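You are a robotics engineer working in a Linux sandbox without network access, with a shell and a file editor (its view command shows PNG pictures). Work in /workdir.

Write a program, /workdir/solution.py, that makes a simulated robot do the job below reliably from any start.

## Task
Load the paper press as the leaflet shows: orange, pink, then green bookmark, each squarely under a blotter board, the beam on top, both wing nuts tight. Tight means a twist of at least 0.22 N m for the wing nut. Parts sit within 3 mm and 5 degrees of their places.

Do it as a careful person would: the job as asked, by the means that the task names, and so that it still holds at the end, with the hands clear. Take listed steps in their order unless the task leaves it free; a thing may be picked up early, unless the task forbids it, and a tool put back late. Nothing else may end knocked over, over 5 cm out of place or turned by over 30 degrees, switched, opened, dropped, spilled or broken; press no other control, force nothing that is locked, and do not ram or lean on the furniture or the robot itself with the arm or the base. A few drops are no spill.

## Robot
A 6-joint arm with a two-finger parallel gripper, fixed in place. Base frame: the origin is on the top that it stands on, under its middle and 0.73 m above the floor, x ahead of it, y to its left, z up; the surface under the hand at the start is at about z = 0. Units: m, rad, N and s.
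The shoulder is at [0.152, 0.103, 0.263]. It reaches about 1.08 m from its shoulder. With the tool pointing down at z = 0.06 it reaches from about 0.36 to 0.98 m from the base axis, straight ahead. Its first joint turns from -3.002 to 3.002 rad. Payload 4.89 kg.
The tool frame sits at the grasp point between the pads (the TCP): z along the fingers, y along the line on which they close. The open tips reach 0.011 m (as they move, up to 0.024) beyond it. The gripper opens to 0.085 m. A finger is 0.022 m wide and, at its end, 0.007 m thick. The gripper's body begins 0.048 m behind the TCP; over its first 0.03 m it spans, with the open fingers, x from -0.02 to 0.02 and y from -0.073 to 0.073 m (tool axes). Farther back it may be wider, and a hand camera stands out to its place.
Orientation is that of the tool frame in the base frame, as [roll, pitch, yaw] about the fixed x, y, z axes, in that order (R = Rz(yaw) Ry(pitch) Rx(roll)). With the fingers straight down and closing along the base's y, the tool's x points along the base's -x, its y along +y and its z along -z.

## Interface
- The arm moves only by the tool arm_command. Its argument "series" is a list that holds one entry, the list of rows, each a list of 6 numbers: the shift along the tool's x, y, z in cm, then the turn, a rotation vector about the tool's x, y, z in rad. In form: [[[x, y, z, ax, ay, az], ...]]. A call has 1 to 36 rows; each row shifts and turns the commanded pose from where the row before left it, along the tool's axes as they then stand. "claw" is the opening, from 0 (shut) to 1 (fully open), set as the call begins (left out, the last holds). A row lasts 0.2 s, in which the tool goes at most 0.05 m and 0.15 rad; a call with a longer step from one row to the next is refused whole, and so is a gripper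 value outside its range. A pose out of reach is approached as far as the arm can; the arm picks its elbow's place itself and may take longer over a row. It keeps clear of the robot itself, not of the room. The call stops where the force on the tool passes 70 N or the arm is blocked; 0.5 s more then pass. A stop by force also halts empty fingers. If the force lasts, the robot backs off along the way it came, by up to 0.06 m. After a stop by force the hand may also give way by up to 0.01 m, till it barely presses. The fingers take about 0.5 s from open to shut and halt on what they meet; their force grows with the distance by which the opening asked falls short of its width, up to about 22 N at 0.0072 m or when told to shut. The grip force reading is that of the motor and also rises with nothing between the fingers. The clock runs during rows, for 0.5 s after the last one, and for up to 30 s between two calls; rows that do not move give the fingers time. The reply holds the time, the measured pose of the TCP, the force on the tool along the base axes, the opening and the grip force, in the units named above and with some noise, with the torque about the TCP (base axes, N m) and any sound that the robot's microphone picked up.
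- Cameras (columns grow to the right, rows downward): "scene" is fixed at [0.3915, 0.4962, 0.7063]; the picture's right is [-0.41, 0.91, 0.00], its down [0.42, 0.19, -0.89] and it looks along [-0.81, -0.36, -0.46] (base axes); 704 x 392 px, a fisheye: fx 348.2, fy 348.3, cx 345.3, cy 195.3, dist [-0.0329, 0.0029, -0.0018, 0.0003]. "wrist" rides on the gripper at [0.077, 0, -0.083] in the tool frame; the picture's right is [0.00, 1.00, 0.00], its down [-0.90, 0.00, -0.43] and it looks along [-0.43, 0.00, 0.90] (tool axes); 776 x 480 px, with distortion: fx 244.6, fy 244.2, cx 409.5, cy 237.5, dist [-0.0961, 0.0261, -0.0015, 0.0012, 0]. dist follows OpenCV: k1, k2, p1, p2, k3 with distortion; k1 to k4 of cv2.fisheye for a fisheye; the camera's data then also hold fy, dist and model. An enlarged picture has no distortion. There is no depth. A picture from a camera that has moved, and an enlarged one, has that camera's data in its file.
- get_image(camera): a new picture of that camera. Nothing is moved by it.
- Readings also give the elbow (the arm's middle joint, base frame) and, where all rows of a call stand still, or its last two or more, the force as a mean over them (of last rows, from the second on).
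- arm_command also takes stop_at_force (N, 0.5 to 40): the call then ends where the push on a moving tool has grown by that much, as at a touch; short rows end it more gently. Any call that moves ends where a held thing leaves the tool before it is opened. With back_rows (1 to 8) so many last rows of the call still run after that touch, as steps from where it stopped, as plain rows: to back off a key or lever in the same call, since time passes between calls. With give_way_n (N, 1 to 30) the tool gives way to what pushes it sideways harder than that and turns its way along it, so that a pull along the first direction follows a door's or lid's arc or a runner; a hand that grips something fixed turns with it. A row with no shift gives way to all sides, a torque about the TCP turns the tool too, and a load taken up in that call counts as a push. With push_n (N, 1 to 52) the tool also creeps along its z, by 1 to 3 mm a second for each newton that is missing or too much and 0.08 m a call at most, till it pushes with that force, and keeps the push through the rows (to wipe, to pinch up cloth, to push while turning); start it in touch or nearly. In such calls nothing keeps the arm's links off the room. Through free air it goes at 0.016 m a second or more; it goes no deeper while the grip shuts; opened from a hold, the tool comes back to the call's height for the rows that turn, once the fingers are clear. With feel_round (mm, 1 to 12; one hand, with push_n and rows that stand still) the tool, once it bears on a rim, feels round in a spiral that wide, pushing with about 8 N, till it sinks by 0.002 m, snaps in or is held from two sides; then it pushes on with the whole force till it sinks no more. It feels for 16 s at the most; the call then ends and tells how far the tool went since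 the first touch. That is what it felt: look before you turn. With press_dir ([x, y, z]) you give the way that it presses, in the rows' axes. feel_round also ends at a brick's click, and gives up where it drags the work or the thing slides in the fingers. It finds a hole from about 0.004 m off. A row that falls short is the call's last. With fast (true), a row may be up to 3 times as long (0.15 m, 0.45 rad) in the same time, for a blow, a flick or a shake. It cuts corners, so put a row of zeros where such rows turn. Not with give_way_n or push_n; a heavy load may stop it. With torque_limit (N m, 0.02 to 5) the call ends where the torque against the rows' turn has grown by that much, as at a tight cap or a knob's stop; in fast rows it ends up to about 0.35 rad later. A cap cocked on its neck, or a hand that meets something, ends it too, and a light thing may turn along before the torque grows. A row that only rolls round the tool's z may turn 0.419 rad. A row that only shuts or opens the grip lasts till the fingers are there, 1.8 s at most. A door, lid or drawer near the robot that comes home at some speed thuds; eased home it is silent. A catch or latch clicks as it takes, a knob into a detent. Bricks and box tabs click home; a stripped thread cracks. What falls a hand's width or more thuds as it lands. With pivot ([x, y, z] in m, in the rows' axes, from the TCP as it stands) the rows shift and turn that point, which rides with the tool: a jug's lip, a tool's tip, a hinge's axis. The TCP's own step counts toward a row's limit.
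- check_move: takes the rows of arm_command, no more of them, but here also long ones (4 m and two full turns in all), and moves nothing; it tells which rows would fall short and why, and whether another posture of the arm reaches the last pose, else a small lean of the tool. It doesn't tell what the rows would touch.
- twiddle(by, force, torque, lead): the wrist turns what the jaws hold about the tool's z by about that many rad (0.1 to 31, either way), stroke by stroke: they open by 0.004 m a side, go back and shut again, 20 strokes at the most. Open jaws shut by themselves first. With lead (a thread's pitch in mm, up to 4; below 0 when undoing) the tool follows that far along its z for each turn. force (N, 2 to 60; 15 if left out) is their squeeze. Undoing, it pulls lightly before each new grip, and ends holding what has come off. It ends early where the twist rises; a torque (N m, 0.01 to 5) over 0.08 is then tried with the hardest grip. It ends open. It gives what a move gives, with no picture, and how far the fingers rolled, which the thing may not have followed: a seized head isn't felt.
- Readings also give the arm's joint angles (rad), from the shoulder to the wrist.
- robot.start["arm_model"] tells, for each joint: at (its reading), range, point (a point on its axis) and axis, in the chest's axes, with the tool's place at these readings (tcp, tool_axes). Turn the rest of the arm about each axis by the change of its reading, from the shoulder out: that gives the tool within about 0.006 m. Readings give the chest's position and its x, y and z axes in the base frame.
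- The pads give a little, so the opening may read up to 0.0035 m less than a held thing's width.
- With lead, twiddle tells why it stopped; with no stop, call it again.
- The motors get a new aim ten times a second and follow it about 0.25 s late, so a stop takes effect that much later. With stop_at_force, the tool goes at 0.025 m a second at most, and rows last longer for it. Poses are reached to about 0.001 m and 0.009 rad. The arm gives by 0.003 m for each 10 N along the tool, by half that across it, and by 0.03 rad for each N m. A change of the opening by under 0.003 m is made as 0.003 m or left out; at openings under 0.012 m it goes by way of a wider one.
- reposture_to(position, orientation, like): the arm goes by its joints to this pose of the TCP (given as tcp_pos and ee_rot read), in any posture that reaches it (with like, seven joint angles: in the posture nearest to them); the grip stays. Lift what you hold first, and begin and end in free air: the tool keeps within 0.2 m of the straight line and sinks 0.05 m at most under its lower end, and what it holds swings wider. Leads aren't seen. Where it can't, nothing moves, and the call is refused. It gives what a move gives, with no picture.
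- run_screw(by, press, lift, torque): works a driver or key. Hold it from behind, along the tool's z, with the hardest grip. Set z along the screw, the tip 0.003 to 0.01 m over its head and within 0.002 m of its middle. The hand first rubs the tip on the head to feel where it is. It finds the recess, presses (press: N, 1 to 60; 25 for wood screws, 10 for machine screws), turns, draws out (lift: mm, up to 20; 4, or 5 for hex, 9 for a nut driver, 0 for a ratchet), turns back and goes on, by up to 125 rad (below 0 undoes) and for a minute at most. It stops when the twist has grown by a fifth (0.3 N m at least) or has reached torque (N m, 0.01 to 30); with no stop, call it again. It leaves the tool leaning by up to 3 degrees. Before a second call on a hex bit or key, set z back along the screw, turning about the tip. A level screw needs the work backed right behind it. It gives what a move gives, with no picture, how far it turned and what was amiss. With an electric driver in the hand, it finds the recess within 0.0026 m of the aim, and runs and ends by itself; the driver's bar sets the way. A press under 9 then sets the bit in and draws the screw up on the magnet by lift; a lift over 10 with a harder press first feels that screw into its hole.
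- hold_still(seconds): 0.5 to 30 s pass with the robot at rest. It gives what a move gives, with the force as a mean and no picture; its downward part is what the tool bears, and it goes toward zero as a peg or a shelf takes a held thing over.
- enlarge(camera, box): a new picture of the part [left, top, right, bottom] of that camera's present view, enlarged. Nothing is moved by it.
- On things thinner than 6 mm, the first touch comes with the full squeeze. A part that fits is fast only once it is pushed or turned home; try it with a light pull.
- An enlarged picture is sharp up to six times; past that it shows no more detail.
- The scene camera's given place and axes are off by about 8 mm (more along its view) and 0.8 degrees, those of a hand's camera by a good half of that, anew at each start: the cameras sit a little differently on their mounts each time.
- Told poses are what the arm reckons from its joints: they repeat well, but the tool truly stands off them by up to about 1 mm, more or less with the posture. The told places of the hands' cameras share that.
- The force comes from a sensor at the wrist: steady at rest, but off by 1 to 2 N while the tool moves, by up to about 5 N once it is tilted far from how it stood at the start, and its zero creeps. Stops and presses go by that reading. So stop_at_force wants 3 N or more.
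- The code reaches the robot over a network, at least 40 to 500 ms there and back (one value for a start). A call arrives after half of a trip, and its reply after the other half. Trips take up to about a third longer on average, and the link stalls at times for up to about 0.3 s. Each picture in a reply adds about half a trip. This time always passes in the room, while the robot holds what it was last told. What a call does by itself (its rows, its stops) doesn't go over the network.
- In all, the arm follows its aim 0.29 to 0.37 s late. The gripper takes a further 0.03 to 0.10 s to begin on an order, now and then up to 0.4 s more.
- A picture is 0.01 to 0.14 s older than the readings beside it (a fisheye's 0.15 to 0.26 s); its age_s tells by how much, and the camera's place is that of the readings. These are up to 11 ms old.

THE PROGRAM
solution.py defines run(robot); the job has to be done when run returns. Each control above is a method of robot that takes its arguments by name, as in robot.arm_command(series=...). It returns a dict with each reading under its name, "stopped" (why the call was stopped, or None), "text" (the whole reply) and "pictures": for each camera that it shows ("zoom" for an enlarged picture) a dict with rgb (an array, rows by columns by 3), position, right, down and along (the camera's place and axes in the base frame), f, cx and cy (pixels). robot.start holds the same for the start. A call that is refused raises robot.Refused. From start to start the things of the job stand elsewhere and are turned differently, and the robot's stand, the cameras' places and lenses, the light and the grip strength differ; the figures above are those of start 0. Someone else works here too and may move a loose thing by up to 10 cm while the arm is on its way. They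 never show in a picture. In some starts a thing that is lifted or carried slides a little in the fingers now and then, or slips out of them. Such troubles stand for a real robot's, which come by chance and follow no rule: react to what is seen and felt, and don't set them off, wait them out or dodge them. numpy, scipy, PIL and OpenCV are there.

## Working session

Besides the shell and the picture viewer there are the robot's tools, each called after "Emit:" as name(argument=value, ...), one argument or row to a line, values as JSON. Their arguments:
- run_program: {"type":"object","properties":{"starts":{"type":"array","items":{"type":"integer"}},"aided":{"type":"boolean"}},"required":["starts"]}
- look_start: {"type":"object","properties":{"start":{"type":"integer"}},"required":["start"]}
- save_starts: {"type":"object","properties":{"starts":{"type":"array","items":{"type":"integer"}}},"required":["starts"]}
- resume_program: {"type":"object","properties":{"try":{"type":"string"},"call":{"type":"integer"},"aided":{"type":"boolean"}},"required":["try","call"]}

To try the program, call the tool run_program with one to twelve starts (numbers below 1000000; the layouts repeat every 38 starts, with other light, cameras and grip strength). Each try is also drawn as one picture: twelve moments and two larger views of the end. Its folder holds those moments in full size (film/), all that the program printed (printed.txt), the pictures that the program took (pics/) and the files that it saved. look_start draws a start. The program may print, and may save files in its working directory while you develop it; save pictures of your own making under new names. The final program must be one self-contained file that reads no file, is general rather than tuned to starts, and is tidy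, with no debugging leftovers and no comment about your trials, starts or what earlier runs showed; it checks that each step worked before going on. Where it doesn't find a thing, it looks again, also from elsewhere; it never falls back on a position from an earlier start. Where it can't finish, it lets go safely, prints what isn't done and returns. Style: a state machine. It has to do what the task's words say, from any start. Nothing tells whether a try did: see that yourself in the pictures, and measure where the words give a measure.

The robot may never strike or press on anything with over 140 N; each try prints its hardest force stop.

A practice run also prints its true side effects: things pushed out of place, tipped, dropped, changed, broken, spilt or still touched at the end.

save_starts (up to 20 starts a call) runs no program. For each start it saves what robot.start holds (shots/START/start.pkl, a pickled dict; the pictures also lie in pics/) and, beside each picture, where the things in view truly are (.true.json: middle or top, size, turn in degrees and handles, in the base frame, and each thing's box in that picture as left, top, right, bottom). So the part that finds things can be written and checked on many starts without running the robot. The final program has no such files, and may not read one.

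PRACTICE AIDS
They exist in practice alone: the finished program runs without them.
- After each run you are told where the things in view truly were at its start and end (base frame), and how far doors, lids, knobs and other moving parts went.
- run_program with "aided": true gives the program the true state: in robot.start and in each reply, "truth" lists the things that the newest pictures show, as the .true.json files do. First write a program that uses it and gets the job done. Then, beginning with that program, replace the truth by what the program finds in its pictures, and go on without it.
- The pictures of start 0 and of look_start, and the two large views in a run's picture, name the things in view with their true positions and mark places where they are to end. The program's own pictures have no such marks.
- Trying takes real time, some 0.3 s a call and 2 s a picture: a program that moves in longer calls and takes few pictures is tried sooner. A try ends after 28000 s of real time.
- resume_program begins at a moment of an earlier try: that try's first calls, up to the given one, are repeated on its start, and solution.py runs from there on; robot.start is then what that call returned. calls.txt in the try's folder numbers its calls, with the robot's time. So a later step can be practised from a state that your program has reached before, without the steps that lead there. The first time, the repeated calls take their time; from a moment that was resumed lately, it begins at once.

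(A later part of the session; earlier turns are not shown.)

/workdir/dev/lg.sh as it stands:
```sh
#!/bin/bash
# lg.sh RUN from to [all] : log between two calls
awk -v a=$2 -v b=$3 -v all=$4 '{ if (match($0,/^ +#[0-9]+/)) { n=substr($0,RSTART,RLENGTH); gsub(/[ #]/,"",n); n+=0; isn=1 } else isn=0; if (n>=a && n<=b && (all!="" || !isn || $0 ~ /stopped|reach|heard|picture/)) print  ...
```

View /workdir/dev/view.png

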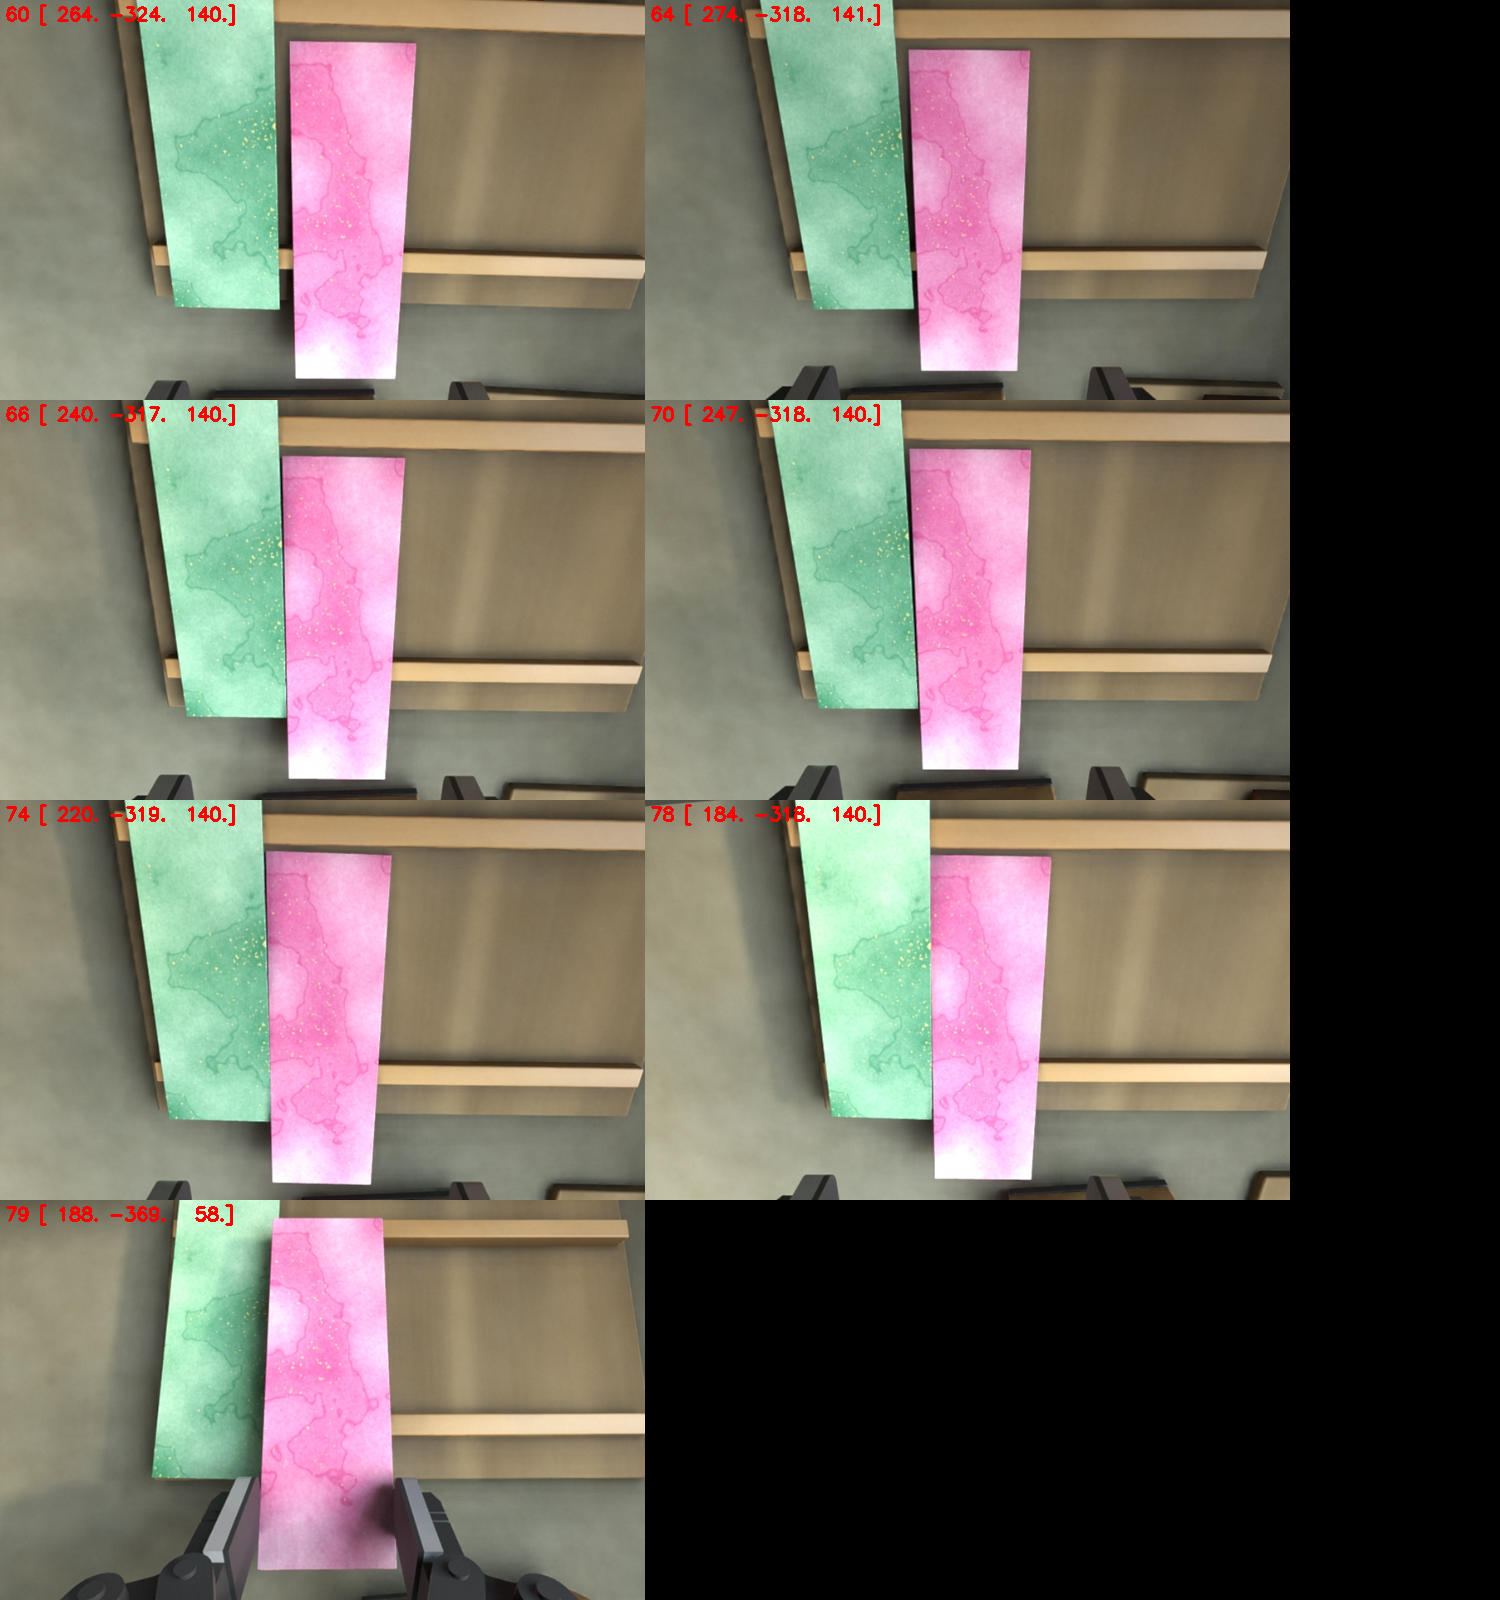

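```bash
cd /workdir && grep -n "70" runs/068_start334/log.txt | grep -i "stop" | grep -v FORCE | grep -v "changed by as much" | cut -c1-300; bash dev/lg.sh 068_start334 245 305 a | grep -v -E "^> (recover|release|take_part|find_part|drag_part)|< (release|recover|shove|take_part|find_part|drag_part|way_clear)|! (take_part|carry)" | cut -c1-170
```

```text
514:      #261 t405.5 (126.3 -799.4 33.9|-7.9 -7.1 82.4) w0.0 g34.0 F[-0.6  1.3  1.5] Tz-0.030 q6 -0.01 mean force: [-0.97, 1.24, 8.19] / stops so far: 1, the hardest at 70 N / stopped in row 1: the force on the tool passed its limit at 70 N (the readings are from after the stop); the commanded pose
519:      #262 t407.2 (126.3 -799.3 34.2|-8.0 -6.8 82.4) w52.4 g0.1 F[-0.7  0.5 -0.2] Tz-0.010 q6 -0.01 mean force: [-0.6, 0.6, 0.01] / stops so far: 1, the hardest at 70 N
520:      #263 t408.8 (126.5 -799.3 74.4|-8.0 -6.8 82.4) w52.4 g0.0 F[-0.3  0.4 -0.8] Tz-0.010 q6 -0.01 stops so far: 1, the hardest at 70 N
526:      #264 t410.6 (83.1 -803.4 140.2|-0.3 -0.1 82.6) w72.4 g0.1 F[ 0.1  0.3 -0.5] Tz-0.010 q6 -0.01 stops so far: 1, the hardest at 70 N
528:      #266 t412.3 (128.4 -808.8 139.5|-0.3 -0.1 82.6) w72.4 g0.0 F[-0.6 -0.1 -0.5] Tz-0.010 q6 0.04 stops so far: 1, the hardest at 70 N
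532:      #269 t429.2 (99.2 -809.4 140.3|-0.3 -0.1 85.0) w72.4 g0.0 F[ 0.2 -0.3 -0.1] Tz0.000 q6 -0.03 stops so far: 1, the hardest at 70 N
534:      #271 t430.6 (142.7 -813.2 139.1|-0.2 0.0 85.0) w72.4 g0.1 F[-1.   0.3 -0.3] Tz-0.010 q6 0.02 stops so far: 1, the hardest at 70 N
540:      #274 t433.4 (135.6 -800.3 123.9|-8.1 -6.8 84.6) w66.4 g0.0 F[-0.1  0.4 -0.3] Tz-0.020 q6 -0.04 stops so far: 1, the hardest at 70 N
541:      #275 t434.9 (138.8 -800.6 42.9|-7.7 -7.0 84.7) w66.4 g0.0 F[-0.3  0.2  0. ] Tz0.000 q6 -0.03 stops so far: 1, the hardest at 70 N
543:      #277 t438.6 (140.4 -801.5 35.0|-7.6 -6.9 84.7) w0.0 g34.2 F[-0.9 -0.5  1. ] Tz0.000 q6 -0.03 mean force: [-0.97, 0.96, 9.82] / stops so far: 2, the hardest at 70 N / stopped in row 1: the force on the tool passed its limit at 70 N (the readings are from after the stop); the commanded pose 
548:      #278 t440.4 (140.5 -801.7 35.0|-7.6 -6.9 84.7) w51.9 g0.0 F[-0.4  0.1 -0.2] Tz0.000 q6 -0.03 mean force: [-0.47, 0.09, -0.28] / stops so far: 2, the hardest at 70 N
549:      #279 t442.0 (140.5 -801.7 75.4|-7.6 -6.9 84.7) w51.9 g0.1 F[-0.2  0.4 -0.9] Tz-0.020 q6 -0.03 stops so far: 2, the hardest at 70 N
555:      #280 t443.7 (98.6 -809.3 139.8|0.1 -0.1 84.9) w72.0 g0.1 F[-0.1  0.1 -0.5] Tz-0.010 q6 -0.03 stops so far: 2, the hardest at 70 N
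557:      #282 t445.1 (143.0 -813.0 140.3|0.1 0.1 84.9) w72.0 g0.0 F[-0.7 -0.1 -0.3] Tz-0.010 q6 0.03 stops so far: 2, the hardest at 70 N
563:      #285 t447.9 (142.3 -803.3 123.9|-7.5 -6.9 88.2) w65.9 g0.1 F[-0.1  0.5 -0.3] Tz0.010 q6 -0.09 stops so far: 2, the hardest at 70 N
564:      #286 t449.7 (145.7 -802.9 42.7|-7.4 -6.8 88.2) w65.9 g0.1 F[-0.5  0.6  0.1] Tz-0.010 q6 -0.08 stops so far: 2, the hardest at 70 N
570:      #288 t452.8 (147.3 -803.3 34.3|-7.5 -7.0 88.7) w78.0 g0.1 F[-0.2  0.3  0.1] Tz0.010 q6 -0.09 mean force: [-0.23, 0.19, 0.19] / stops so far: 2, the hardest at 70 N
571:      #289 t454.2 (147.1 -803.2 74.4|-7.5 -7.0 88.7) w78.0 g0.0 F[ 0.   0.2 -0.5] Tz-0.010 q6 -0.09 stops so far: 2, the hardest at 70 N
577:      #290 t455.9 (104.9 -814.6 139.8|0.1 -0.2 88.9) w72.0 g0.0 F[ 0.   0.4 -0.2] Tz0.000 q6 -0.09 stops so far: 2, the hardest at 70 N
579:      #292 t457.5 (149.8 -815.1 139.4|0.1 -0.2 88.9) w72.0 g0.1 F[-0.1  0.2 -0.1] Tz0.010 q6 -0.04 stops so far: 2, the hardest at 70 N
592:      #298 t463.0 (141.5 -916.7 123.0|-0.3 27.2 176.4) w0.0 g35.6 F[-0.5  1.   0.7] Tz0.060 q6 -1.60 stops so far: 2, the hardest at 70 N
593:      #299 t464.8 (141.5 -921.3 48.0|-0.3 27.2 176.4) w0.0 g35.4 F[-0.7  0.3  0.9] Tz0.070 q6 -1.60 stops so far: 2, the hardest at 70 N
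594:      #300 t467.1 (141.8 -929.1 24.0|-0.3 27.2 176.4) w0.0 g35.4 F[-0.4  0.8  0.9] Tz0.070 q6 -1.60 stops so far: 2, the hardest at 70 N
596:      #301 t468.7 (142.1 -916.6 24.2|-0.3 27.2 176.4) w0.0 g35.9 F[-0.5 -0.2  0.6] Tz0.060 q6 -1.60 stops so far: 2, the hardest at 70 N
597:      #302 t472.2 (113.3 -876.8 24.4|-0.3 27.2 176.4) w0.0 g35.5 F[-0.1 -0.5  0.8] Tz0.030 q6 -1.64 stops so far: 2, the hardest at 70 N
598:      #303 t473.6 (112.6 -888.5 63.4|-0.3 27.2 176.4) w0.0 g35.6 F[-0.5  0.6  0.1] Tz0.050 q6 -1.64 stops so far: 2, the hardest at 70 N
603:      #304 t477.9 (86.7 -774.8 140.3|0.3 -0.2 88.7) w72.4 g0.0 F[-0.1 -0.1 -0.4] Tz-0.010 q6 -0.12 stops so far: 2, the hardest at 70 N
605:      #306 t479.2 (131.9 -774.5 140.3|0.3 -0.2 88.7) w72.4 g0.1 F[-0.3  0.1 -0.3] Tz0.000 q6 -0.06 stops so far: 2, the hardest at 70 N
611:      #309 t482.0 (144.6 -728.3 121.1|-3.0 4.1 85.0) w66.4 g0.2 F[-0.1  0.2  0.4] Tz0.020 q6 0.02 stops so far: 2, the hardest at 70 N
612:      #310 t483.8 (144.5 -730.4 38.9|-3.0 4.0 85.0) w66.4 g0.0 F[0.2 0.5 0.5] Tz0.010 q6 0.02 stops so far: 2, the hardest at 70 N
613:      #311 t484.9 (145.2 -730.0 39.8|-3.0 4.1 85.0) w66.4 g0.0 F[0.1 0.4 0.4] Tz0.020 q6 0.02 stops so far: 2, the hardest at 70 N
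614:      #312 t486.9 (143.8 -731.2 20.8|-3.0 4.1 85.0) w66.4 g0.1 F[0.1 0.2 0.4] Tz0.010 q6 0.02 stops so far: 2, the hardest at 70 N
615:      #313 t489.1 (143.8 -731.3 21.1|-2.9 4.1 85.0) w56.0 g43.9 F[0.2 0.3 0.1] Tz0.020 q6 0.02 mean force: [0.21, 0.27, 0.57] / stops so far: 2, the hardest at 70 N
616:      #314 t491.1 (143.7 -731.2 41.0|-2.9 4.1 85.0) w56.0 g44.1 F[-0.1  0.4 -0.8] Tz-0.020 q6 0.02 stops so far: 2, the hardest at 70 N
624:      #317 t494.0 (140.1 -553.1 79.1|-3.3 3.6 90.0) w56.0 g43.6 F[ 0.1 -0.1 -0.4] Tz0.010 q6 -0.10 mean force: [-0.09, 0.91, -0.35] / stops so far: 2, the hardest at 70 N
636:      #320 t496.7 (245.1 -552.7 117.4|-3.3 3.6 90.0) w56.0 g43.5 F[-0.3  0.1 -0.1] Tz0.030 q6 0.10 stops so far: 2, the hardest at 70 N
640:      #322 t499.0 (245.0 -552.5 107.2|-3.3 3.6 90.0) w56.0 g43.4 F[-0.2  0.2 -0.4] Tz0.030 q6 0.10 stops so far: 2, the hardest at 70 N
644:      #324 t502.6 (245.1 -552.9 62.7|-3.4 3.9 89.9) w56.0 g44.2 F[-0.1  0.1  2.7] Tz0.020 q6 0.10 stops so far: 2, the hardest at 70 N
645:      #325 t503.6 (245.1 -553.0 62.7|-3.4 3.9 89.9) w56.0 g43.5 F[-0.3  0.5  2.8] Tz0.030 q6 0.10 stops so far: 2, the hardest at 70 N
646:      #326 t505.2 (245.0 -553.1 61.7|-3.4 3.9 89.9) w70.0 g0.0 F[-0.4  0.6  0.2] Tz0.030 q6 0.10 mean force: [-0.28, 0.47, 0.66] / stops so far: 2, the hardest at 70 N
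650:      #327 t506.9 (244.5 -597.7 164.3|-0.3 -0.0 90.0) w70.0 g0.1 F[ 0.1  0.5 -0.4] Tz0.000 q6 0.08 stops so far: 2, the hardest at 70 N
660:      #329 t511.4 (329.6 -529.5 330.0|-35.2 0.1 -176.3) w84.8 g0.1 F[ 0.4 -0.6 -0.1] Tz-0.040 q6 -1.16 stops so far: 2, the hardest at 70 N
664:      #331 t518.5 (178.0 -336.9 139.7|-0.0 -0.0 87.6) w65.9 g0.1 F[ 0.2 -0.1 -0.2] Tz0.000 q6 -0.01 stops so far: 2, the hardest at 70 N
666:      #333 t520.2 (223.5 -338.7 139.8|0.1 -0.1 87.6) w65.9 g0.1 F[-0.6  0.5 -0.4] Tz-0.010 q6 0.13 stops so far: 2, the hardest at 70 N
672:      #336 t521.8 (223.6 -326.8 134.6|-0.0 -0.0 87.6) w60.1 g0.1 F[ 0.1 -0.2 -0.2] Tz0.010 q6 0.13 stops so far: 2, the hardest at 70 N
673:      #337 t523.5 (224.4 -326.8 50.9|0.1 -0.1 87.6) w60.1 g0.0 F[ 0.  -0.1  0.1] Tz0.000 q6 0.13 stops so far: 2, the hardest at 70 N
674:      #338 t525.5 (224.4 -327.0 35.0|0.1 -0.1 87.6) w60.1 g0.1 F[ 0.2 -0.1  0.3] Tz0.010 q6 0.13 stops so far: 2, the hardest at 70 N
675:      #339 t527.1 (224.4 -327.0 34.8|-0.1 -0.1 87.6) w50.0 g14.5 F[0.  0.9 2.8] Tz0.040 q6 0.13 mean force: [0.13, 0.31, 2.3] / stops so far: 2, the hardest at 70 N
676:      #340 t529.0 (224.4 -326.6 54.1|0.1 -0.1 87.6) w50.0 g14.0 F[ 0.2 -0.1 -1.2] Tz-0.010 q6 0.13 stops so far: 2, the hardest at 70 N
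684:      #343 t531.0 (160.1 -379.9 84.7|-0.2 0.0 89.6) w50.0 g14.5 F[ 0.5  0.5 -0.4] Tz0.010 q6 -0.09 stops so far: 2, the hardest at 70 N
686:      #344 t532.1 (152.0 -386.2 84.8|-0.2 0.0 89.6) w62.4 g0.0 F[ 0.3  0.7 -0.3] Tz-0.010 q6 -0.11 stops so far: 2, the hardest at 70 N
692:      #345 t533.7 (152.1 -386.2 84.7|-0.2 0.0 89.6) w74.3 g0.1 F[ 0.4  0.6 -0.4] Tz0.000 q6 -0.10 mean force: [0.17, 0.61, -0.33] / stops so far: 2, the hardest at 70 N
693:      #346 t535.1 (152.3 -386.6 124.8|-0.2 0.0 89.6) w74.3 g0.0 F[-0.1  0.3 -0.7] Tz0.010 q6 -0.10 stops so far: 2, the hardest at 70 N
699:      #347 t536.6 (106.6 -398.0 139.8|0.1 -0.1 89.6) w66.4 g0.2 F[ 0.4  0.3 -0.5] Tz0.000 q6 -0.22 stops so far: 2, the hardest at 70 N
701:      #349 t538.3 (152.3 -398.8 139.6|0.1 -0.1 89.6) w66.4 g0.0 F[-0.5  0.  -0.6] Tz0.000 q6 -0.10 stops so far: 2, the hardest at 70 N
712:      #353 t543.3 (154.4 -305.5 121.7|20.1 0.4 -0.3) w0.0 g31.1 F[ 0.6 -0.3 -0.8] Tz0.000 q6 1.48 stops so far: 2, the hardest at 70 N
713:      #354 t545.0 (154.1 -299.1 41.4|20.0 -0.0 -0.2) w0.0 g31.8 F[ 0.8 -0.6 -1.1] Tz0.020 q6 1.47 stops so far: 2, the hardest at 70 N
714:      #355 t547.0 (154.1 -292.8 23.8|20.0 -0.0 -0.2) w0.0 g31.0 F[ 1.  -0.1 -1.3] Tz0.030 q6 1.47 stops so far: 2, the hardest at 70 N
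716:      #356 t548.8 (154.0 -304.5 23.8|20.0 -0.0 -0.2) w0.0 g31.1 F[ 0.9  0.1 -0.9] Tz0.000 q6 1.48 stops so far: 2, the hardest at 70 N
718:      #358 t552.0 (145.3 -303.6 63.4|19.9 -0.0 -0.2) w0.0 g31.7 F[ 1.1 -0.6 -1.6] Tz0.020 q6 1.45 stops so far: 2, the hardest at 70 N
723:      #359 t556.2 (94.4 -430.4 140.2|0.1 -0.1 89.8) w66.4 g0.1 F[ 0.3  0.9 -0.2] Tz0.000 q6 -0.23 stops so far: 2, the hardest at 70 N
725:      #361 t557.8 (139.7 -430.5 140.0|0.1 -0.1 89.7) w66.4 g0.0 F[-0.5  0.4 -0.4] Tz-0.010 q6 -0.12 stops so far: 2, the hardest at 70 N
729:      #364 t562.8 (109.4 -404.6 139.4|0.1 -0.1 89.3) w66.4 g0.1 F[ 0.3  0.2 -0.1] Tz0.000 q6 -0.20 stops so far: 2, the hardest at 70 N
731:      #366 t564.1 (154.6 -404.8 140.3|0.2 -0.1 89.3) w66.4 g0.0 F[-0.4  0.  -0.7] Tz-0.010 q6 -0.09 stops so far: 2, the hardest at 70 N
737:      #369 t566.5 (154.0 -447.4 114.2|22.1 -22.7 87.2) w60.3 g0.1 F[ 0.8 -0.4 -1.5] Tz0.010 q6 -0.06 stops so far: 2, the hardest at 70 N
738:      #370 t568.3 (154.0 -435.8 33.3|22.1 -22.7 87.2) w60.3 g0.0 F[ 1.1  0.  -1.1] Tz0.010 q6 -0.06 stops so far: 2, the hardest at 70 N
740:      #372 t571.8 (153.5 -430.4 23.6|22.1 -22.4 87.3) w50.0 g13.1 F[ 1.5 -2.1  4.9] Tz0.030 q6 -0.06 mean force: [1.1, -1.56, 4.0] / stops so far: 2, the hardest at 70 N
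741:      #373 t573.7 (153.3 -429.2 41.5|22.2 -22.4 87.3) w50.0 g12.6 F[ 1.1 -0.5 -2. ] Tz0.010 q6 -0.06 stops so far: 2, the hardest at 70 N
749:      #376 t576.9 (140.6 -618.4 90.0|22.2 -22.1 88.3) w50.0 g13.2 F[ 1.1  0.5 -1.6] Tz0.020 q6 -0.07 mean force: [1.22, -0.15, -1.33] / stops so far: 2, the hardest at 70 N
760:      #379 t579.1 (245.8 -618.6 82.5|22.2 -22.6 88.4) w50.0 g12.8 F[ 1.2  0.  -1.2] Tz0.040 q6 0.05 stops so far: 2, the hardest at 70 N
761:      #380 t580.3 (244.9 -618.0 81.5|22.2 -22.6 88.4) w50.0 g12.4 F[ 1.4 -0.3 -1.4] Tz0.060 q6 0.05 stops so far: 2, the hardest at 70 N
762:      #381 t581.5 (244.8 -619.4 81.5|22.2 -22.6 88.4) w50.0 g12.8 F[ 1.4 -0.3 -1.5] Tz0.060 q6 0.05 stops so far: 2, the hardest at 70 N
763:      #382 t582.6 (245.5 -618.6 81.5|22.7 -22.6 88.2) w50.0 g12.5 F[ 1.5 -0.3 -1.8] Tz0.050 q6 0.06 stops so far: 2, the hardest at 70 N
768:      #385 t585.4 (245.7 -619.0 73.8|22.6 -22.1 88.2) w50.0 g12.4 F[ 1.5 -0.2 -1.3] Tz0.060 q6 0.06 stops so far: 2, the hardest at 70 N
769:      #386 t587.0 (245.7 -619.0 73.7|22.6 -22.1 88.2) w64.0 g0.0 F[ 1.4 -0.2 -1.4] Tz0.040 q6 0.06 mean force: [1.45, -0.16, -1.44] / stops so far: 2, the hardest at 70 N
773:      #387 t589.1 (244.3 -598.9 164.9|0.2 0.2 90.2) w70.0 g0.0 F[ 0.  -0.1 -0.4] Tz-0.020 q6 0.08 stops so far: 2, the hardest at 70 N
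783:      #389 t593.5 (330.2 -529.9 330.4|-35.8 0.0 -176.4) w84.8 g0.0 F[ 0.1 -0.4  0. ] Tz-0.020 q6 -1.15 stops so far: 2, the hardest at 70 N
787:      #391 t599.4 (367.0 -592.0 144.1|0.1 0.3 90.6) w72.0 g0.1 F[-0.4  0.3  0.1] Tz0.010 q6 0.27 stops so far: 2, the hardest at 70 N
789:      #393 t600.8 (411.8 -592.0 144.4|0.1 0.3 90.7) w72.0 g0.0 F[-0.1  0.2 -0.4] Tz-0.010 q6 0.33 stops so far: 2, the hardest at 70 N
794:      #396 t608.2 (330.0 -279.9 329.9|-35.7 0.0 -176.1) w84.8 g0.0 F[-0.1 -0.4  0. ] Tz-0.020 q6 -0.92 stops so far: 2, the hardest at 70 N
797:      #398 t613.7 (306.8 -761.8 329.3|-35.7 0.3 -176.3) w84.8 g0.4 F[ 0.4 -0.3  0.1] Tz-0.020 q6 -1.29 stops so far: 2, the hardest at 70 N
801:      #400 t620.7 (174.7 -873.6 140.2|-0.0 -0.3 91.8) w72.0 g0.1 F[-0.3  0.7 -0.4] Tz0.000 q6 -0.05 stops so far: 2, the hardest at 70 N
803:      #402 t622.2 (217.5 -866.9 140.2|0.1 0.3 91.8) w72.0 g0.2 F[-0.4  0.3 -0.3] Tz-0.010 q6 -0.00 stops so far: 2, the hardest at 70 N
809:      #405 t623.8 (219.5 -861.8 136.0|0.1 0.3 91.8) w65.9 g0.0 F[-0.2  0.1 -0.4] Tz-0.010 q6 0.00 stops so far: 2, the hardest at 70 N
810:      #406 t625.3 (218.7 -862.8 55.0|0.1 0.3 91.8) w65.9 g0.1 F[-0.2  0.5  0.1] Tz0.000 q6 -0.00 stops so far: 2, the hardest at 70 N
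811:      #407 t627.3 (219.0 -862.2 35.8|-0.0 -0.3 91.8) w65.9 g0.1 F[-0.3  0.5  0.2] Tz-0.010 q6 -0.00 stops so far: 2, the hardest at 70 N
812:      #408 t628.9 (219.0 -862.2 36.2|-0.0 -0.3 91.8) w56.0 g43.5 F[-0.3  0.6  0.6] Tz0.000 q6 -0.00 mean force: [-0.12, 0.53, 0.49] / stops so far: 2, the hardest at 70 N
813:      #409 t630.8 (219.2 -862.0 55.5|-0.0 -0.3 91.8) w56.0 g43.0 F[-0.1  0.5 -1.6] Tz-0.020 q6 -0.00 stops so far: 2, the hardest at 70 N
821:      #412 t633.3 (140.2 -709.5 88.0|0.1 -0.6 90.1) w56.0 g43.2 F[-0.3 -0.3 -1.1] Tz-0.020 q6 -0.08 stops so far: 2, the hardest at 70 N
823:      #413 t634.5 (140.7 -696.8 88.2|-0.1 -0.4 90.1) w68.0 g0.0 F[-0.3 -0.1 -0.4] Tz-0.010 q6 -0.08 stops so far: 2, the hardest at 70 N
829:      #414 t636.0 (140.8 -696.8 88.2|-0.1 -0.4 90.1) w79.9 g0.1 F[-0.5 -0.1 -0.5] Tz0.000 q6 -0.08 mean force: [-0.37, 0.02, -0.42] / stops so far: 2, the hardest at 70 N
830:      #415 t637.7 (140.7 -696.6 128.1|-0.1 -0.4 90.1) w79.9 g0.1 F[-0.2 -0.2 -0.7] Tz0.000 q6 -0.08 stops so far: 2, the hardest at 70 N
836:      #416 t639.1 (94.7 -709.2 140.0|-0.1 0.1 90.1) w72.0 g0.1 F[ 0.4  0.1 -0.7] Tz-0.020 q6 -0.14 stops so far: 2, the hardest at 70 N
838:      #418 t640.6 (140.7 -708.6 139.8|-0.0 0.2 90.1) w72.0 g0.0 F[-0.5  0.4 -0.4] Tz0.000 q6 -0.08 stops so far: 2, the hardest at 70 N
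842:      #421 t652.9 (95.2 -720.9 139.7|-0.0 0.2 90.6) w72.0 g0.0 F[ 0.1  0.  -0.7] Tz-0.010 q6 -0.15 stops so far: 2, the hardest at 70 N
844:      #423 t654.3 (140.7 -719.9 140.5|-0.0 0.2 90.6) w72.0 g0.2 F[-0.8  0.3 -0.7] Tz-0.020 q6 -0.08 stops so far: 2, the hardest at 70 N
850:      #426 t656.2 (140.8 -707.9 120.2|-0.0 0.2 90.6) w65.9 g0.1 F[-0.5 -0.2  0. ] Tz-0.020 q6 -0.09 stops so far: 2, the hardest at 70 N
851:      #427 t657.9 (140.0 -707.8 38.7|-0.0 0.2 90.6) w65.9 g0.0 F[0.  0.1 0. ] Tz0.000 q6 -0.09 stops so far: 2, the hardest at 70 N
852:      #428 t659.9 (140.7 -708.3 20.0|-0.0 0.2 90.6) w65.9 g0.0 F[-0.3  0.  -0.1] Tz-0.010 q6 -0.09 stops so far: 2, the hardest at 70 N
853:      #429 t661.5 (140.9 -708.2 20.4|-0.1 -0.1 90.3) w56.0 g43.4 F[-0.3  0.5 -0.4] Tz0.010 q6 -0.08 mean force: [-0.3, 0.33, 0.25] / stops so far: 2, the hardest at 70 N
854:      #430 t663.5 (140.8 -708.2 39.9|-0.1 -0.1 90.3) w56.0 g43.3 F[-0.2  0.3 -1.5] Tz-0.010 q6 -0.08 stops so far: 2, the hardest at 70 N
862:      #433 t666.3 (140.9 -580.8 87.7|0.2 -0.5 89.8) w56.0 g43.7 F[ 0.1  0.  -1.1] Tz-0.010 q6 -0.09 mean force: [-0.3, 0.71, -0.94] / stops so far: 2, the hardest at 70 N
874:      #436 t668.8 (245.4 -579.9 116.4|-0.2 -0.3 90.3) w56.0 g43.4 F[-0.1  0.  -0.8] Tz0.000 q6 0.08 stops so far: 2, the hardest at 70 N
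878:      #438 t671.0 (245.2 -580.1 106.1|-0.1 -0.3 90.3) w56.0 g43.3 F[-0.2  0.3 -0.6] Tz0.000 q6 0.08 stops so far: 2, the hardest at 70 N
882:      #440 t674.1 (245.3 -580.4 71.7|-0.2 -0.2 90.3) w56.0 g43.5 F[-0.6  0.4  1.9] Tz0.000 q6 0.08 stops so far: 2, the hardest at 70 N
883:      #441 t675.1 (245.3 -580.4 71.7|-0.2 -0.2 90.3) w56.0 g44.1 F[-0.5  0.6  2. ] Tz-0.010 q6 0.08 stops so far: 2, the hardest at 70 N
884:      #442 t676.7 (245.5 -580.3 70.4|-0.2 -0.2 90.3) w70.0 g0.1 F[-0.1  0.5 -0.3] Tz0.000 q6 0.08 mean force: [-0.26, 0.57, 0.16] / stops so far: 2, the hardest at 70 N
888:      #443 t678.2 (245.2 -597.7 164.8|0.2 -0.0 89.8) w70.0 g0.1 F[-0.2  0.7 -1. ] Tz-0.020 q6 0.09 stops so far: 2, the hardest at 70 N
898:      #445 t682.5 (329.3 -530.6 329.7|-35.6 0.5 -176.4) w84.8 g0.1 F[-0.2 -0.2 -0.7] Tz-0.020 q6 -1.15 stops so far: 2, the hardest at 70 N
902:      #447 t693.5 (397.3 -591.9 139.7|0.1 0.1 90.2) w60.1 g0.0 F[-0.2  1.1 -0.6] Tz0.000 q6 0.32 stops so far: 2, the hardest at 70 N
904:      #449 t694.9 (433.2 -592.2 140.0|0.1 0.1 90.3) w60.1 g0.1 F[-0.6  0.4 -0.9] Tz-0.010 q6 0.36 stops so far: 2, the hardest at 70 N
910:      #452 t696.6 (415.1 -580.3 134.9|0.1 0.1 90.3) w54.0 g0.1 F[ 0.2 -0.2 -0.6] Tz-0.010 q6 0.35 stops so far: 2, the hardest at 70 N
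911:      #453 t698.4 (415.5 -580.6 58.9|0.1 0.1 90.3) w54.0 g0.1 F[ 0.   0.7 -0.3] Tz0.010 q6 0.35 stops so far: 2, the hardest at 70 N
912:      #454 t700.7 (415.8 -579.5 32.7|0.1 0.1 90.3) w54.0 g0.1 F[-0.2  0.4 -0.3] Tz0.000 q6 0.35 stops so far: 2, the hardest at 70 N
913:      #455 t702.3 (415.5 -579.4 33.4|0.2 0.2 90.0) w44.0 g43.8 F[-0.2  0.4 -0.8] Tz-0.020 q6 0.35 mean force: [-0.17, 0.48, -0.16] / stops so far: 2, the hardest at 70 N
914:      #456 t704.3 (416.0 -579.3 53.2|0.1 0.1 90.0) w44.0 g43.2 F[-0.3  0.3 -2. ] Tz-0.030 q6 0.35 stops so far: 2, the hardest at 70 N
922:      #459 t706.1 (415.8 -579.1 101.5|0.1 0.1 90.0) w44.0 g43.0 F[-0.2  0.4 -2.4] Tz-0.010 q6 0.35 stops so far: 2, the hardest at 70 N
924:      #460 t707.2 (415.9 -579.1 101.5|0.1 0.1 90.0) w56.0 g0.1 F[-0.3  0.4 -1.2] Tz-0.010 q6 0.35 stops so far: 2, the hardest at 70 N
930:      #461 t708.8 (415.9 -579.1 101.5|0.1 0.1 90.0) w68.0 g0.0 F[-0.4  0.2 -1.3] Tz-0.020 q6 0.35 mean force: [-0.31, 0.36, -1.28] / stops so far: 2, the hardest at 70 N
931:      #462 t710.2 (415.2 -579.8 142.3|0.1 0.1 90.0) w68.0 g0.0 F[ 0.1  0.4 -1.5] Tz-0.030 q6 0.35 stops so far: 2, the hardest at 70 N
937:      #463 t711.4 (397.5 -591.3 140.1|0.1 0.1 90.0) w60.1 g0.1 F[ 0.3  0.5 -0.6] Tz-0.010 q6 0.32 stops so far: 2, the hardest at 70 N
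939:      #465 t712.7 (433.5 -592.0 140.1|0.2 0.2 89.9) w60.1 g0.0 F[-1.   0.3 -0.7] Tz-0.010 q6 0.37 stops so far: 2, the hardest at 70 N
945:      #468 t714.3 (416.4 -579.7 132.9|0.1 0.1 89.9) w54.0 g0.0 F[ 0.3  0.2 -0.6] Tz-0.020 q6 0.36 stops so far: 2, the hardest at 70 N
946:      #469 t715.9 (417.0 -580.0 59.0|0.1 0.1 89.9) w54.0 g0.1 F[-0.1  0.4 -0.4] Tz-0.010 q6 0.36 stops so far: 2, the hardest at 70 N
947:      #470 t718.2 (415.6 -580.0 33.8|0.1 0.1 89.9) w54.0 g0.1 F[ 0.1  0.8 -0.4] Tz0.000 q6 0.35 stops so far: 2, the hardest at 70 N
948:      #471 t719.8 (415.8 -579.7 34.0|0.2 -0.1 90.2) w44.0 g43.2 F[-0.5  0.6 -0.1] Tz0.020 q6 0.35 mean force: [-0.39, 0.71, -0.1] / stops so far: 2, the hardest at 70 N
949:      #472 t721.8 (415.7 -579.6 53.2|0.2 -0.1 90.2) w44.0 g44.2 F[-0.6  0.4 -2.7] Tz-0.020 q6 0.35 stops so far: 2, the hardest at 70 N
957:      #475 t724.6 (387.3 -580.2 102.7|0.5 -0.6 90.2) w44.0 g43.7 F[ 0.5  0.8 -2.2] Tz-0.020 q6 0.30 mean force: [-0.2, 0.58, -2.16] / stops so far: 2, the hardest at 70 N
969:      #478 t727.9 (244.7 -580.6 122.8|0.3 -0.3 90.2) w44.0 g43.2 F[ 0.1  0.8 -1.9] Tz-0.020 q6 0.08 stops so far: 2, the hardest at 70 N
970:      #479 t729.1 (244.8 -580.6 122.8|0.2 -0.4 90.2) w44.0 g43.4 F[ 0.   0.6 -1.8] Tz-0.020 q6 0.08 stops so far: 2, the hardest at 70 N
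973:      #481 t730.5 (245.6 -580.0 122.2|0.9 -0.4 90.2) w44.0 g43.1 F[-0.1  0.4 -1.9] Tz-0.010 q6 0.09 stops so far: 2, the hardest at 70 N
974:      #482 t731.7 (244.9 -580.6 122.9|0.9 -0.4 90.2) w44.0 g43.8 F[ 0.4  0.5 -2. ] Tz-0.010 q6 0.08 stops so far: 2, the hardest at 70 N
978:      #484 t733.9 (244.9 -580.5 113.0|0.9 -0.4 90.2) w44.0 g43.7 F[ 0.1  0.7 -1.8] Tz0.000 q6 0.08 stops so far: 2, the hardest at 70 N
982:      #486 t737.3 (245.8 -580.6 85.5|0.8 0.2 90.2) w44.0 g43.6 F[-0.2  0.8  1.4] Tz-0.010 q6 0.09 stops so far: 2, the hardest at 70 N
983:      #487 t738.2 (245.1 -580.0 85.8|0.9 0.1 90.2) w44.0 g43.4 F[0.2 0.  0.6] Tz-0.010 q6 0.09 stops so far: 2, the hardest at 70 N
984:      #488 t739.8 (245.0 -580.0 85.8|0.9 0.1 90.2) w58.0 g0.1 F[ 0.1  0.3 -0.4] Tz-0.030 q6 0.09 mean force: [-0.04, 0.31, -0.25] / stops so far: 2, the hardest at 70 N
988:      #489 t741.2 (245.4 -598.1 164.5|0.3 -0.0 90.2) w70.0 g0.0 F[-0.4  0.5 -1.4] Tz-0.030 q6 0.08 stops so far: 2, the hardest at 70 N
 #245 t372.7 (140.5 -787.8 78.6|0.1 -0.2 89.8) w68.0 g0.0 F[-0.5  0.1 -0.2] Tz-0.010 q6 -0.07 
== STATE recover at call 245
 #246 t374.2 (140.6 -787.8 78.6|0.1 -0.2 89.8) w79.9 g0.1 F[-0.4  0.1 -0.4] Tz-0.010 q6 -0.07
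 #247 t375.6 (140.7 -787.5 119.1|0.1 -0.2 89.8) w79.9 g0.1 F[-0.5  0.  -0.4] Tz-0.010 q6 -0.07 
== STATE find_part at call 247
> inspect board (140.3 -788.2 12.0|0.0 0.0 89.8)
 #248 t377.2 (95.1 -800.1 139.9|0.1 -0.2 89.8) w72.0 g0.1 F[ 0.4  0.  -0.5] Tz-0.010 q6 -0.12 
 #249 picture 72
 #250 t378.8 (140.3 -800.0 140.1|0.2 -0.1 89.8) w72.0 g0.1 F[-0.7  0.  -0.5] Tz-0.010 q6 -0.07 
 #251 picture 73
 #252 picture 74
 #253 t396.6 (83.5 -804.3 140.0|-0.3 -0.1 82.4) w72.0 g0.1 F[ 0.2  0.2 -0.1] Tz0.000 q6 -0.01 
 #254 picture 75
 #255 t397.9 (128.1 -809.5 139.7|-0.3 -0.1 82.5) w72.0 g0.1 F[-0.5  0.3 -0.2] Tz-0.010 q6 0.05 
 #256 picture 76
 < inspect (129.6 -797.4 11.8|-7.5 -6.8 82.3)  (16.9s)
== STATE take_part at call 256
 #258 t400.7 (121.7 -796.7 124.3|-7.4 -6.5 82.2) w65.9 g0.0 F[-0.4  0.  -0.1] Tz0.010 q6 -0.01 
 #259 t402.4 (124.4 -796.2 43.2|-7.4 -6.5 82.3) w65.9 g0.1 F[-0.4  0.1 -0.1] Tz0.000 q6 -0.01 
 #260 t404.4 (127.4 -798.2 27.6|-7.5 -6.7 82.3) w65.9 g0.1 F[-0.7  0.2  1. ] Tz-0.010 q6 -0.00 stopped in row 6: FORCE
 #261 t405.5 (126.3 -799.4 33.9|-7.9 -7.1 82.4) w0.0 g34.0 F[-0.6  1.3  1.5] Tz-0.030 q6 -0.01
== STATE recover at call 261
 #262 t407.2 (126.3 -799.3 34.2|-8.0 -6.8 82.4) w52.4 g0.1 F[-0.7  0.5 -0.2] Tz-0.010 q6 -0.01
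 #263 t408.8 (126.5 -799.3 74.4|-8.0 -6.8 82.4) w52.4 g0.0 F[-0.3  0.4 -0.8] Tz-0.010 q6 -0.01 stops so far: 1, the hardest at 70 N
== STATE find_part at call 263
> inspect board (129.6 -797.4 11.8|-7.5 -6.8 82.3)
 #264 t410.6 (83.1 -803.4 140.2|-0.3 -0.1 82.6) w72.4 g0.1 F[ 0.1  0.3 -0.5] Tz-0.010 q6 -0.01 stops so far: 1, the hardest at 70 N
 #265 picture 77
 #266 t412.3 (128.4 -808.8 139.5|-0.3 -0.1 82.6) w72.4 g0.0 F[-0.6 -0.1 -0.5] Tz-0.010 q6 0.04 stops so far: 1, the hardest at 70 N
 #267 picture 78
 #268 picture 79
 #269 t429.2 (99.2 -809.4 140.3|-0.3 -0.1 85.0) w72.4 g0.0 F[ 0.2 -0.3 -0.1] Tz0.000 q6 -0.03 stops so far: 1, the hardest at 70 N
 #270 picture 80
 #271 t430.6 (142.7 -813.2 139.1|-0.2 0.0 85.0) w72.4 g0.1 F[-1.   0.3 -0.3] Tz-0.010 q6 0.02 stops so far: 1, the hardest at 70 N
 #272 picture 81
 < inspect (144.0 -801.2 12.0|-7.9 -7.1 84.7)  (16.3s)
== STATE take_part at call 272
 #274 t433.4 (135.6 -800.3 123.9|-8.1 -6.8 84.6) w66.4 g0.0 F[-0.1  0.4 -0.3] Tz-0.020 q6 -0.04 stops so far: 1, the hardest at 70 N
 #275 t434.9 (138.8 -800.6 42.9|-7.7 -7.0 84.7) w66.4 g0.0 F[-0.3  0.2  0. ] Tz0.000 q6 -0.03 stops so far: 1, the hardest at 70 N
 #276 t436.8 (141.2 -801.0 28.2|-7.8 -7.1 84.7) w66.8 g0.1 F[-0.5  0.   0.6] Tz0.000 q6 -0.03 stops so far: 1, the hardest at 70 N / stopped in row 6: FORCE
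 #277 t438.6 (140.4 -801.5 35.0|-7.6 -6.9 84.7) w0.0 g34.2 F[-0.9 -0.5  1. ] Tz0.000 q6 -0.03
== STATE recover at call 277
 #278 t440.4 (140.5 -801.7 35.0|-7.6 -6.9 84.7) w51.9 g0.0 F[-0.4  0.1 -0.2] Tz0.000 q6 -0.03
 #279 t442.0 (140.5 -801.7 75.4|-7.6 -6.9 84.7) w51.9 g0.1 F[-0.2  0.4 -0.9] Tz-0.020 q6 -0.03 stops so far: 2, the hardest at 70 N
== STATE find_part at call 279
> inspect board (144.0 -801.2 12.0|-7.9 -7.1 84.7)
 #280 t443.7 (98.6 -809.3 139.8|0.1 -0.1 84.9) w72.0 g0.1 F[-0.1  0.1 -0.5] Tz-0.010 q6 -0.03 stops so far: 2, the hardest at 70 N
 #281 picture 82
 #282 t445.1 (143.0 -813.0 140.3|0.1 0.1 84.9) w72.0 g0.0 F[-0.7 -0.1 -0.3] Tz-0.010 q6 0.03 stops so far: 2, the hardest at 70 N
 #283 picture 83
 < inspect (150.7 -803.2 11.6|-7.5 -7.2 88.4)  (0.9s)
== STATE take_part at call 283
 #285 t447.9 (142.3 -803.3 123.9|-7.5 -6.9 88.2) w65.9 g0.1 F[-0.1  0.5 -0.3] Tz0.010 q6 -0.09 stops so far: 2, the hardest at 70 N
 #286 t449.7 (145.7 -802.9 42.7|-7.4 -6.8 88.2) w65.9 g0.1 F[-0.5  0.6  0.1] Tz-0.010 q6 -0.08 stops so far: 2, the hardest at 70 N
 #287 t451.2 (147.3 -803.3 34.3|-7.5 -6.9 88.2) w65.9 g0.1 F[-0.5  0.2  0.5] Tz0.000 q6 -0.08 stops so far: 2, the hardest at 70 N / stopped in row 5: FORCE
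== STATE recover at call 287
 #288 t452.8 (147.3 -803.3 34.3|-7.5 -7.0 88.7) w78.0 g0.1 F[-0.2  0.3  0.1] Tz0.010 q6 -0.09
 #289 t454.2 (147.1 -803.2 74.4|-7.5 -7.0 88.7) w78.0 g0.0 F[ 0.   0.2 -0.5] Tz-0.010 q6 -0.09 stops so far: 2, the hardest at 70 N
== STATE find_part at call 289
> inspect board (150.7 -803.2 11.6|-7.5 -7.2 88.4)
 #290 t455.9 (104.9 -814.6 139.8|0.1 -0.2 88.9) w72.0 g0.0 F[ 0.   0.4 -0.2] Tz0.000 q6 -0.09 stops so far: 2, the hardest at 70 N
 #291 picture 84
 #292 t457.5 (149.8 -815.1 139.4|0.1 -0.2 88.9) w72.0 g0.1 F[-0.1  0.2 -0.1] Tz0.010 q6 -0.04 stops so far: 2, the hardest at 70 N
 #293 picture 85
 < inspect (150.9 -803.2 11.9|-7.5 -7.4 88.4)  (0.9s)
== STATE take_part at call 293
== STATE topple_part at call 293
> topple_part
> put_fingertips [ 142. -936.    1.] 3.1180 0
 unreachable (141.7 -936.0 24.3|0.0 0.0 178.6) would fall short: row 5, 6 (row 5: joint 3 at its end (1 is at the shoulder); short by 0.019 m and 0.0 rad; no clear postur
 unreachable (141.7 -944.0 22.9|0.4 -31.1 175.9) would fall short: row 6, 7 (row 6: joint 3 at its end (1 is at the shoulder); short by 0.138 m and 0.0 rad; no clear post
 unreachable (141.7 -948.2 20.9|0.6 -48.5 172.0) would fall short: row 7, 8, 9 (row 7: joint 3 at its end (1 is at the shoulder); short by 0.09 m and 0.0 rad; no clear po
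 #298 t463.0 (141.5 -916.7 123.0|-0.3 27.2 176.4) w0.0 g35.6 F[-0.5  1.   0.7] Tz0.060 q6 -1.60 stops so far: 2, the hardest at 70 N
 #299 t464.8 (141.5 -921.3 48.0|-0.3 27.2 176.4) w0.0 g35.4 F[-0.7  0.3  0.9] Tz0.070 q6 -1.60 stops so far: 2, the hardest at 70 N
 #300 t467.1 (141.8 -929.1 24.0|-0.3 27.2 176.4) w0.0 g35.4 F[-0.4  0.8  0.9] Tz0.070 q6 -1.60 stops so far: 2, the hardest at 70 N
 < put_fingertips False  (0.0s)
 #301 t468.7 (142.1 -916.6 24.2|-0.3 27.2 176.4) w0.0 g35.9 F[-0.5 -0.2  0.6] Tz0.060 q6 -1.60 stops so far: 2, the hardest at 70 N
 #302 t472.2 (113.3 -876.8 24.4|-0.3 27.2 176.4) w0.0 g35.5 F[-0.1 -0.5  0.8] Tz0.030 q6 -1.64 stops so far: 2, the hardest at 70 N
 #303 t473.6 (112.6 -888.5 63.4|-0.3 27.2 176.4) w0.0 g35.6 F[-0.5  0.6  0.1] Tz0.050 q6 -1.64 stops so far: 2, the hardest at 70 N
 < topple_part find_part  (0.0s)
== STATE find_part at call 303
> inspect board (131.8 -762.8 8.0|0.0 0.0 88.6)
 #304 t477.9 (86.7 -774.8 140.3|0.3 -0.2 88.7) w72.4 g0.0 F[-0.1 -0.1 -0.4] Tz-0.010 q6 -0.12 stops so far: 2, the hardest at 70 N
 #305 picture 86
```

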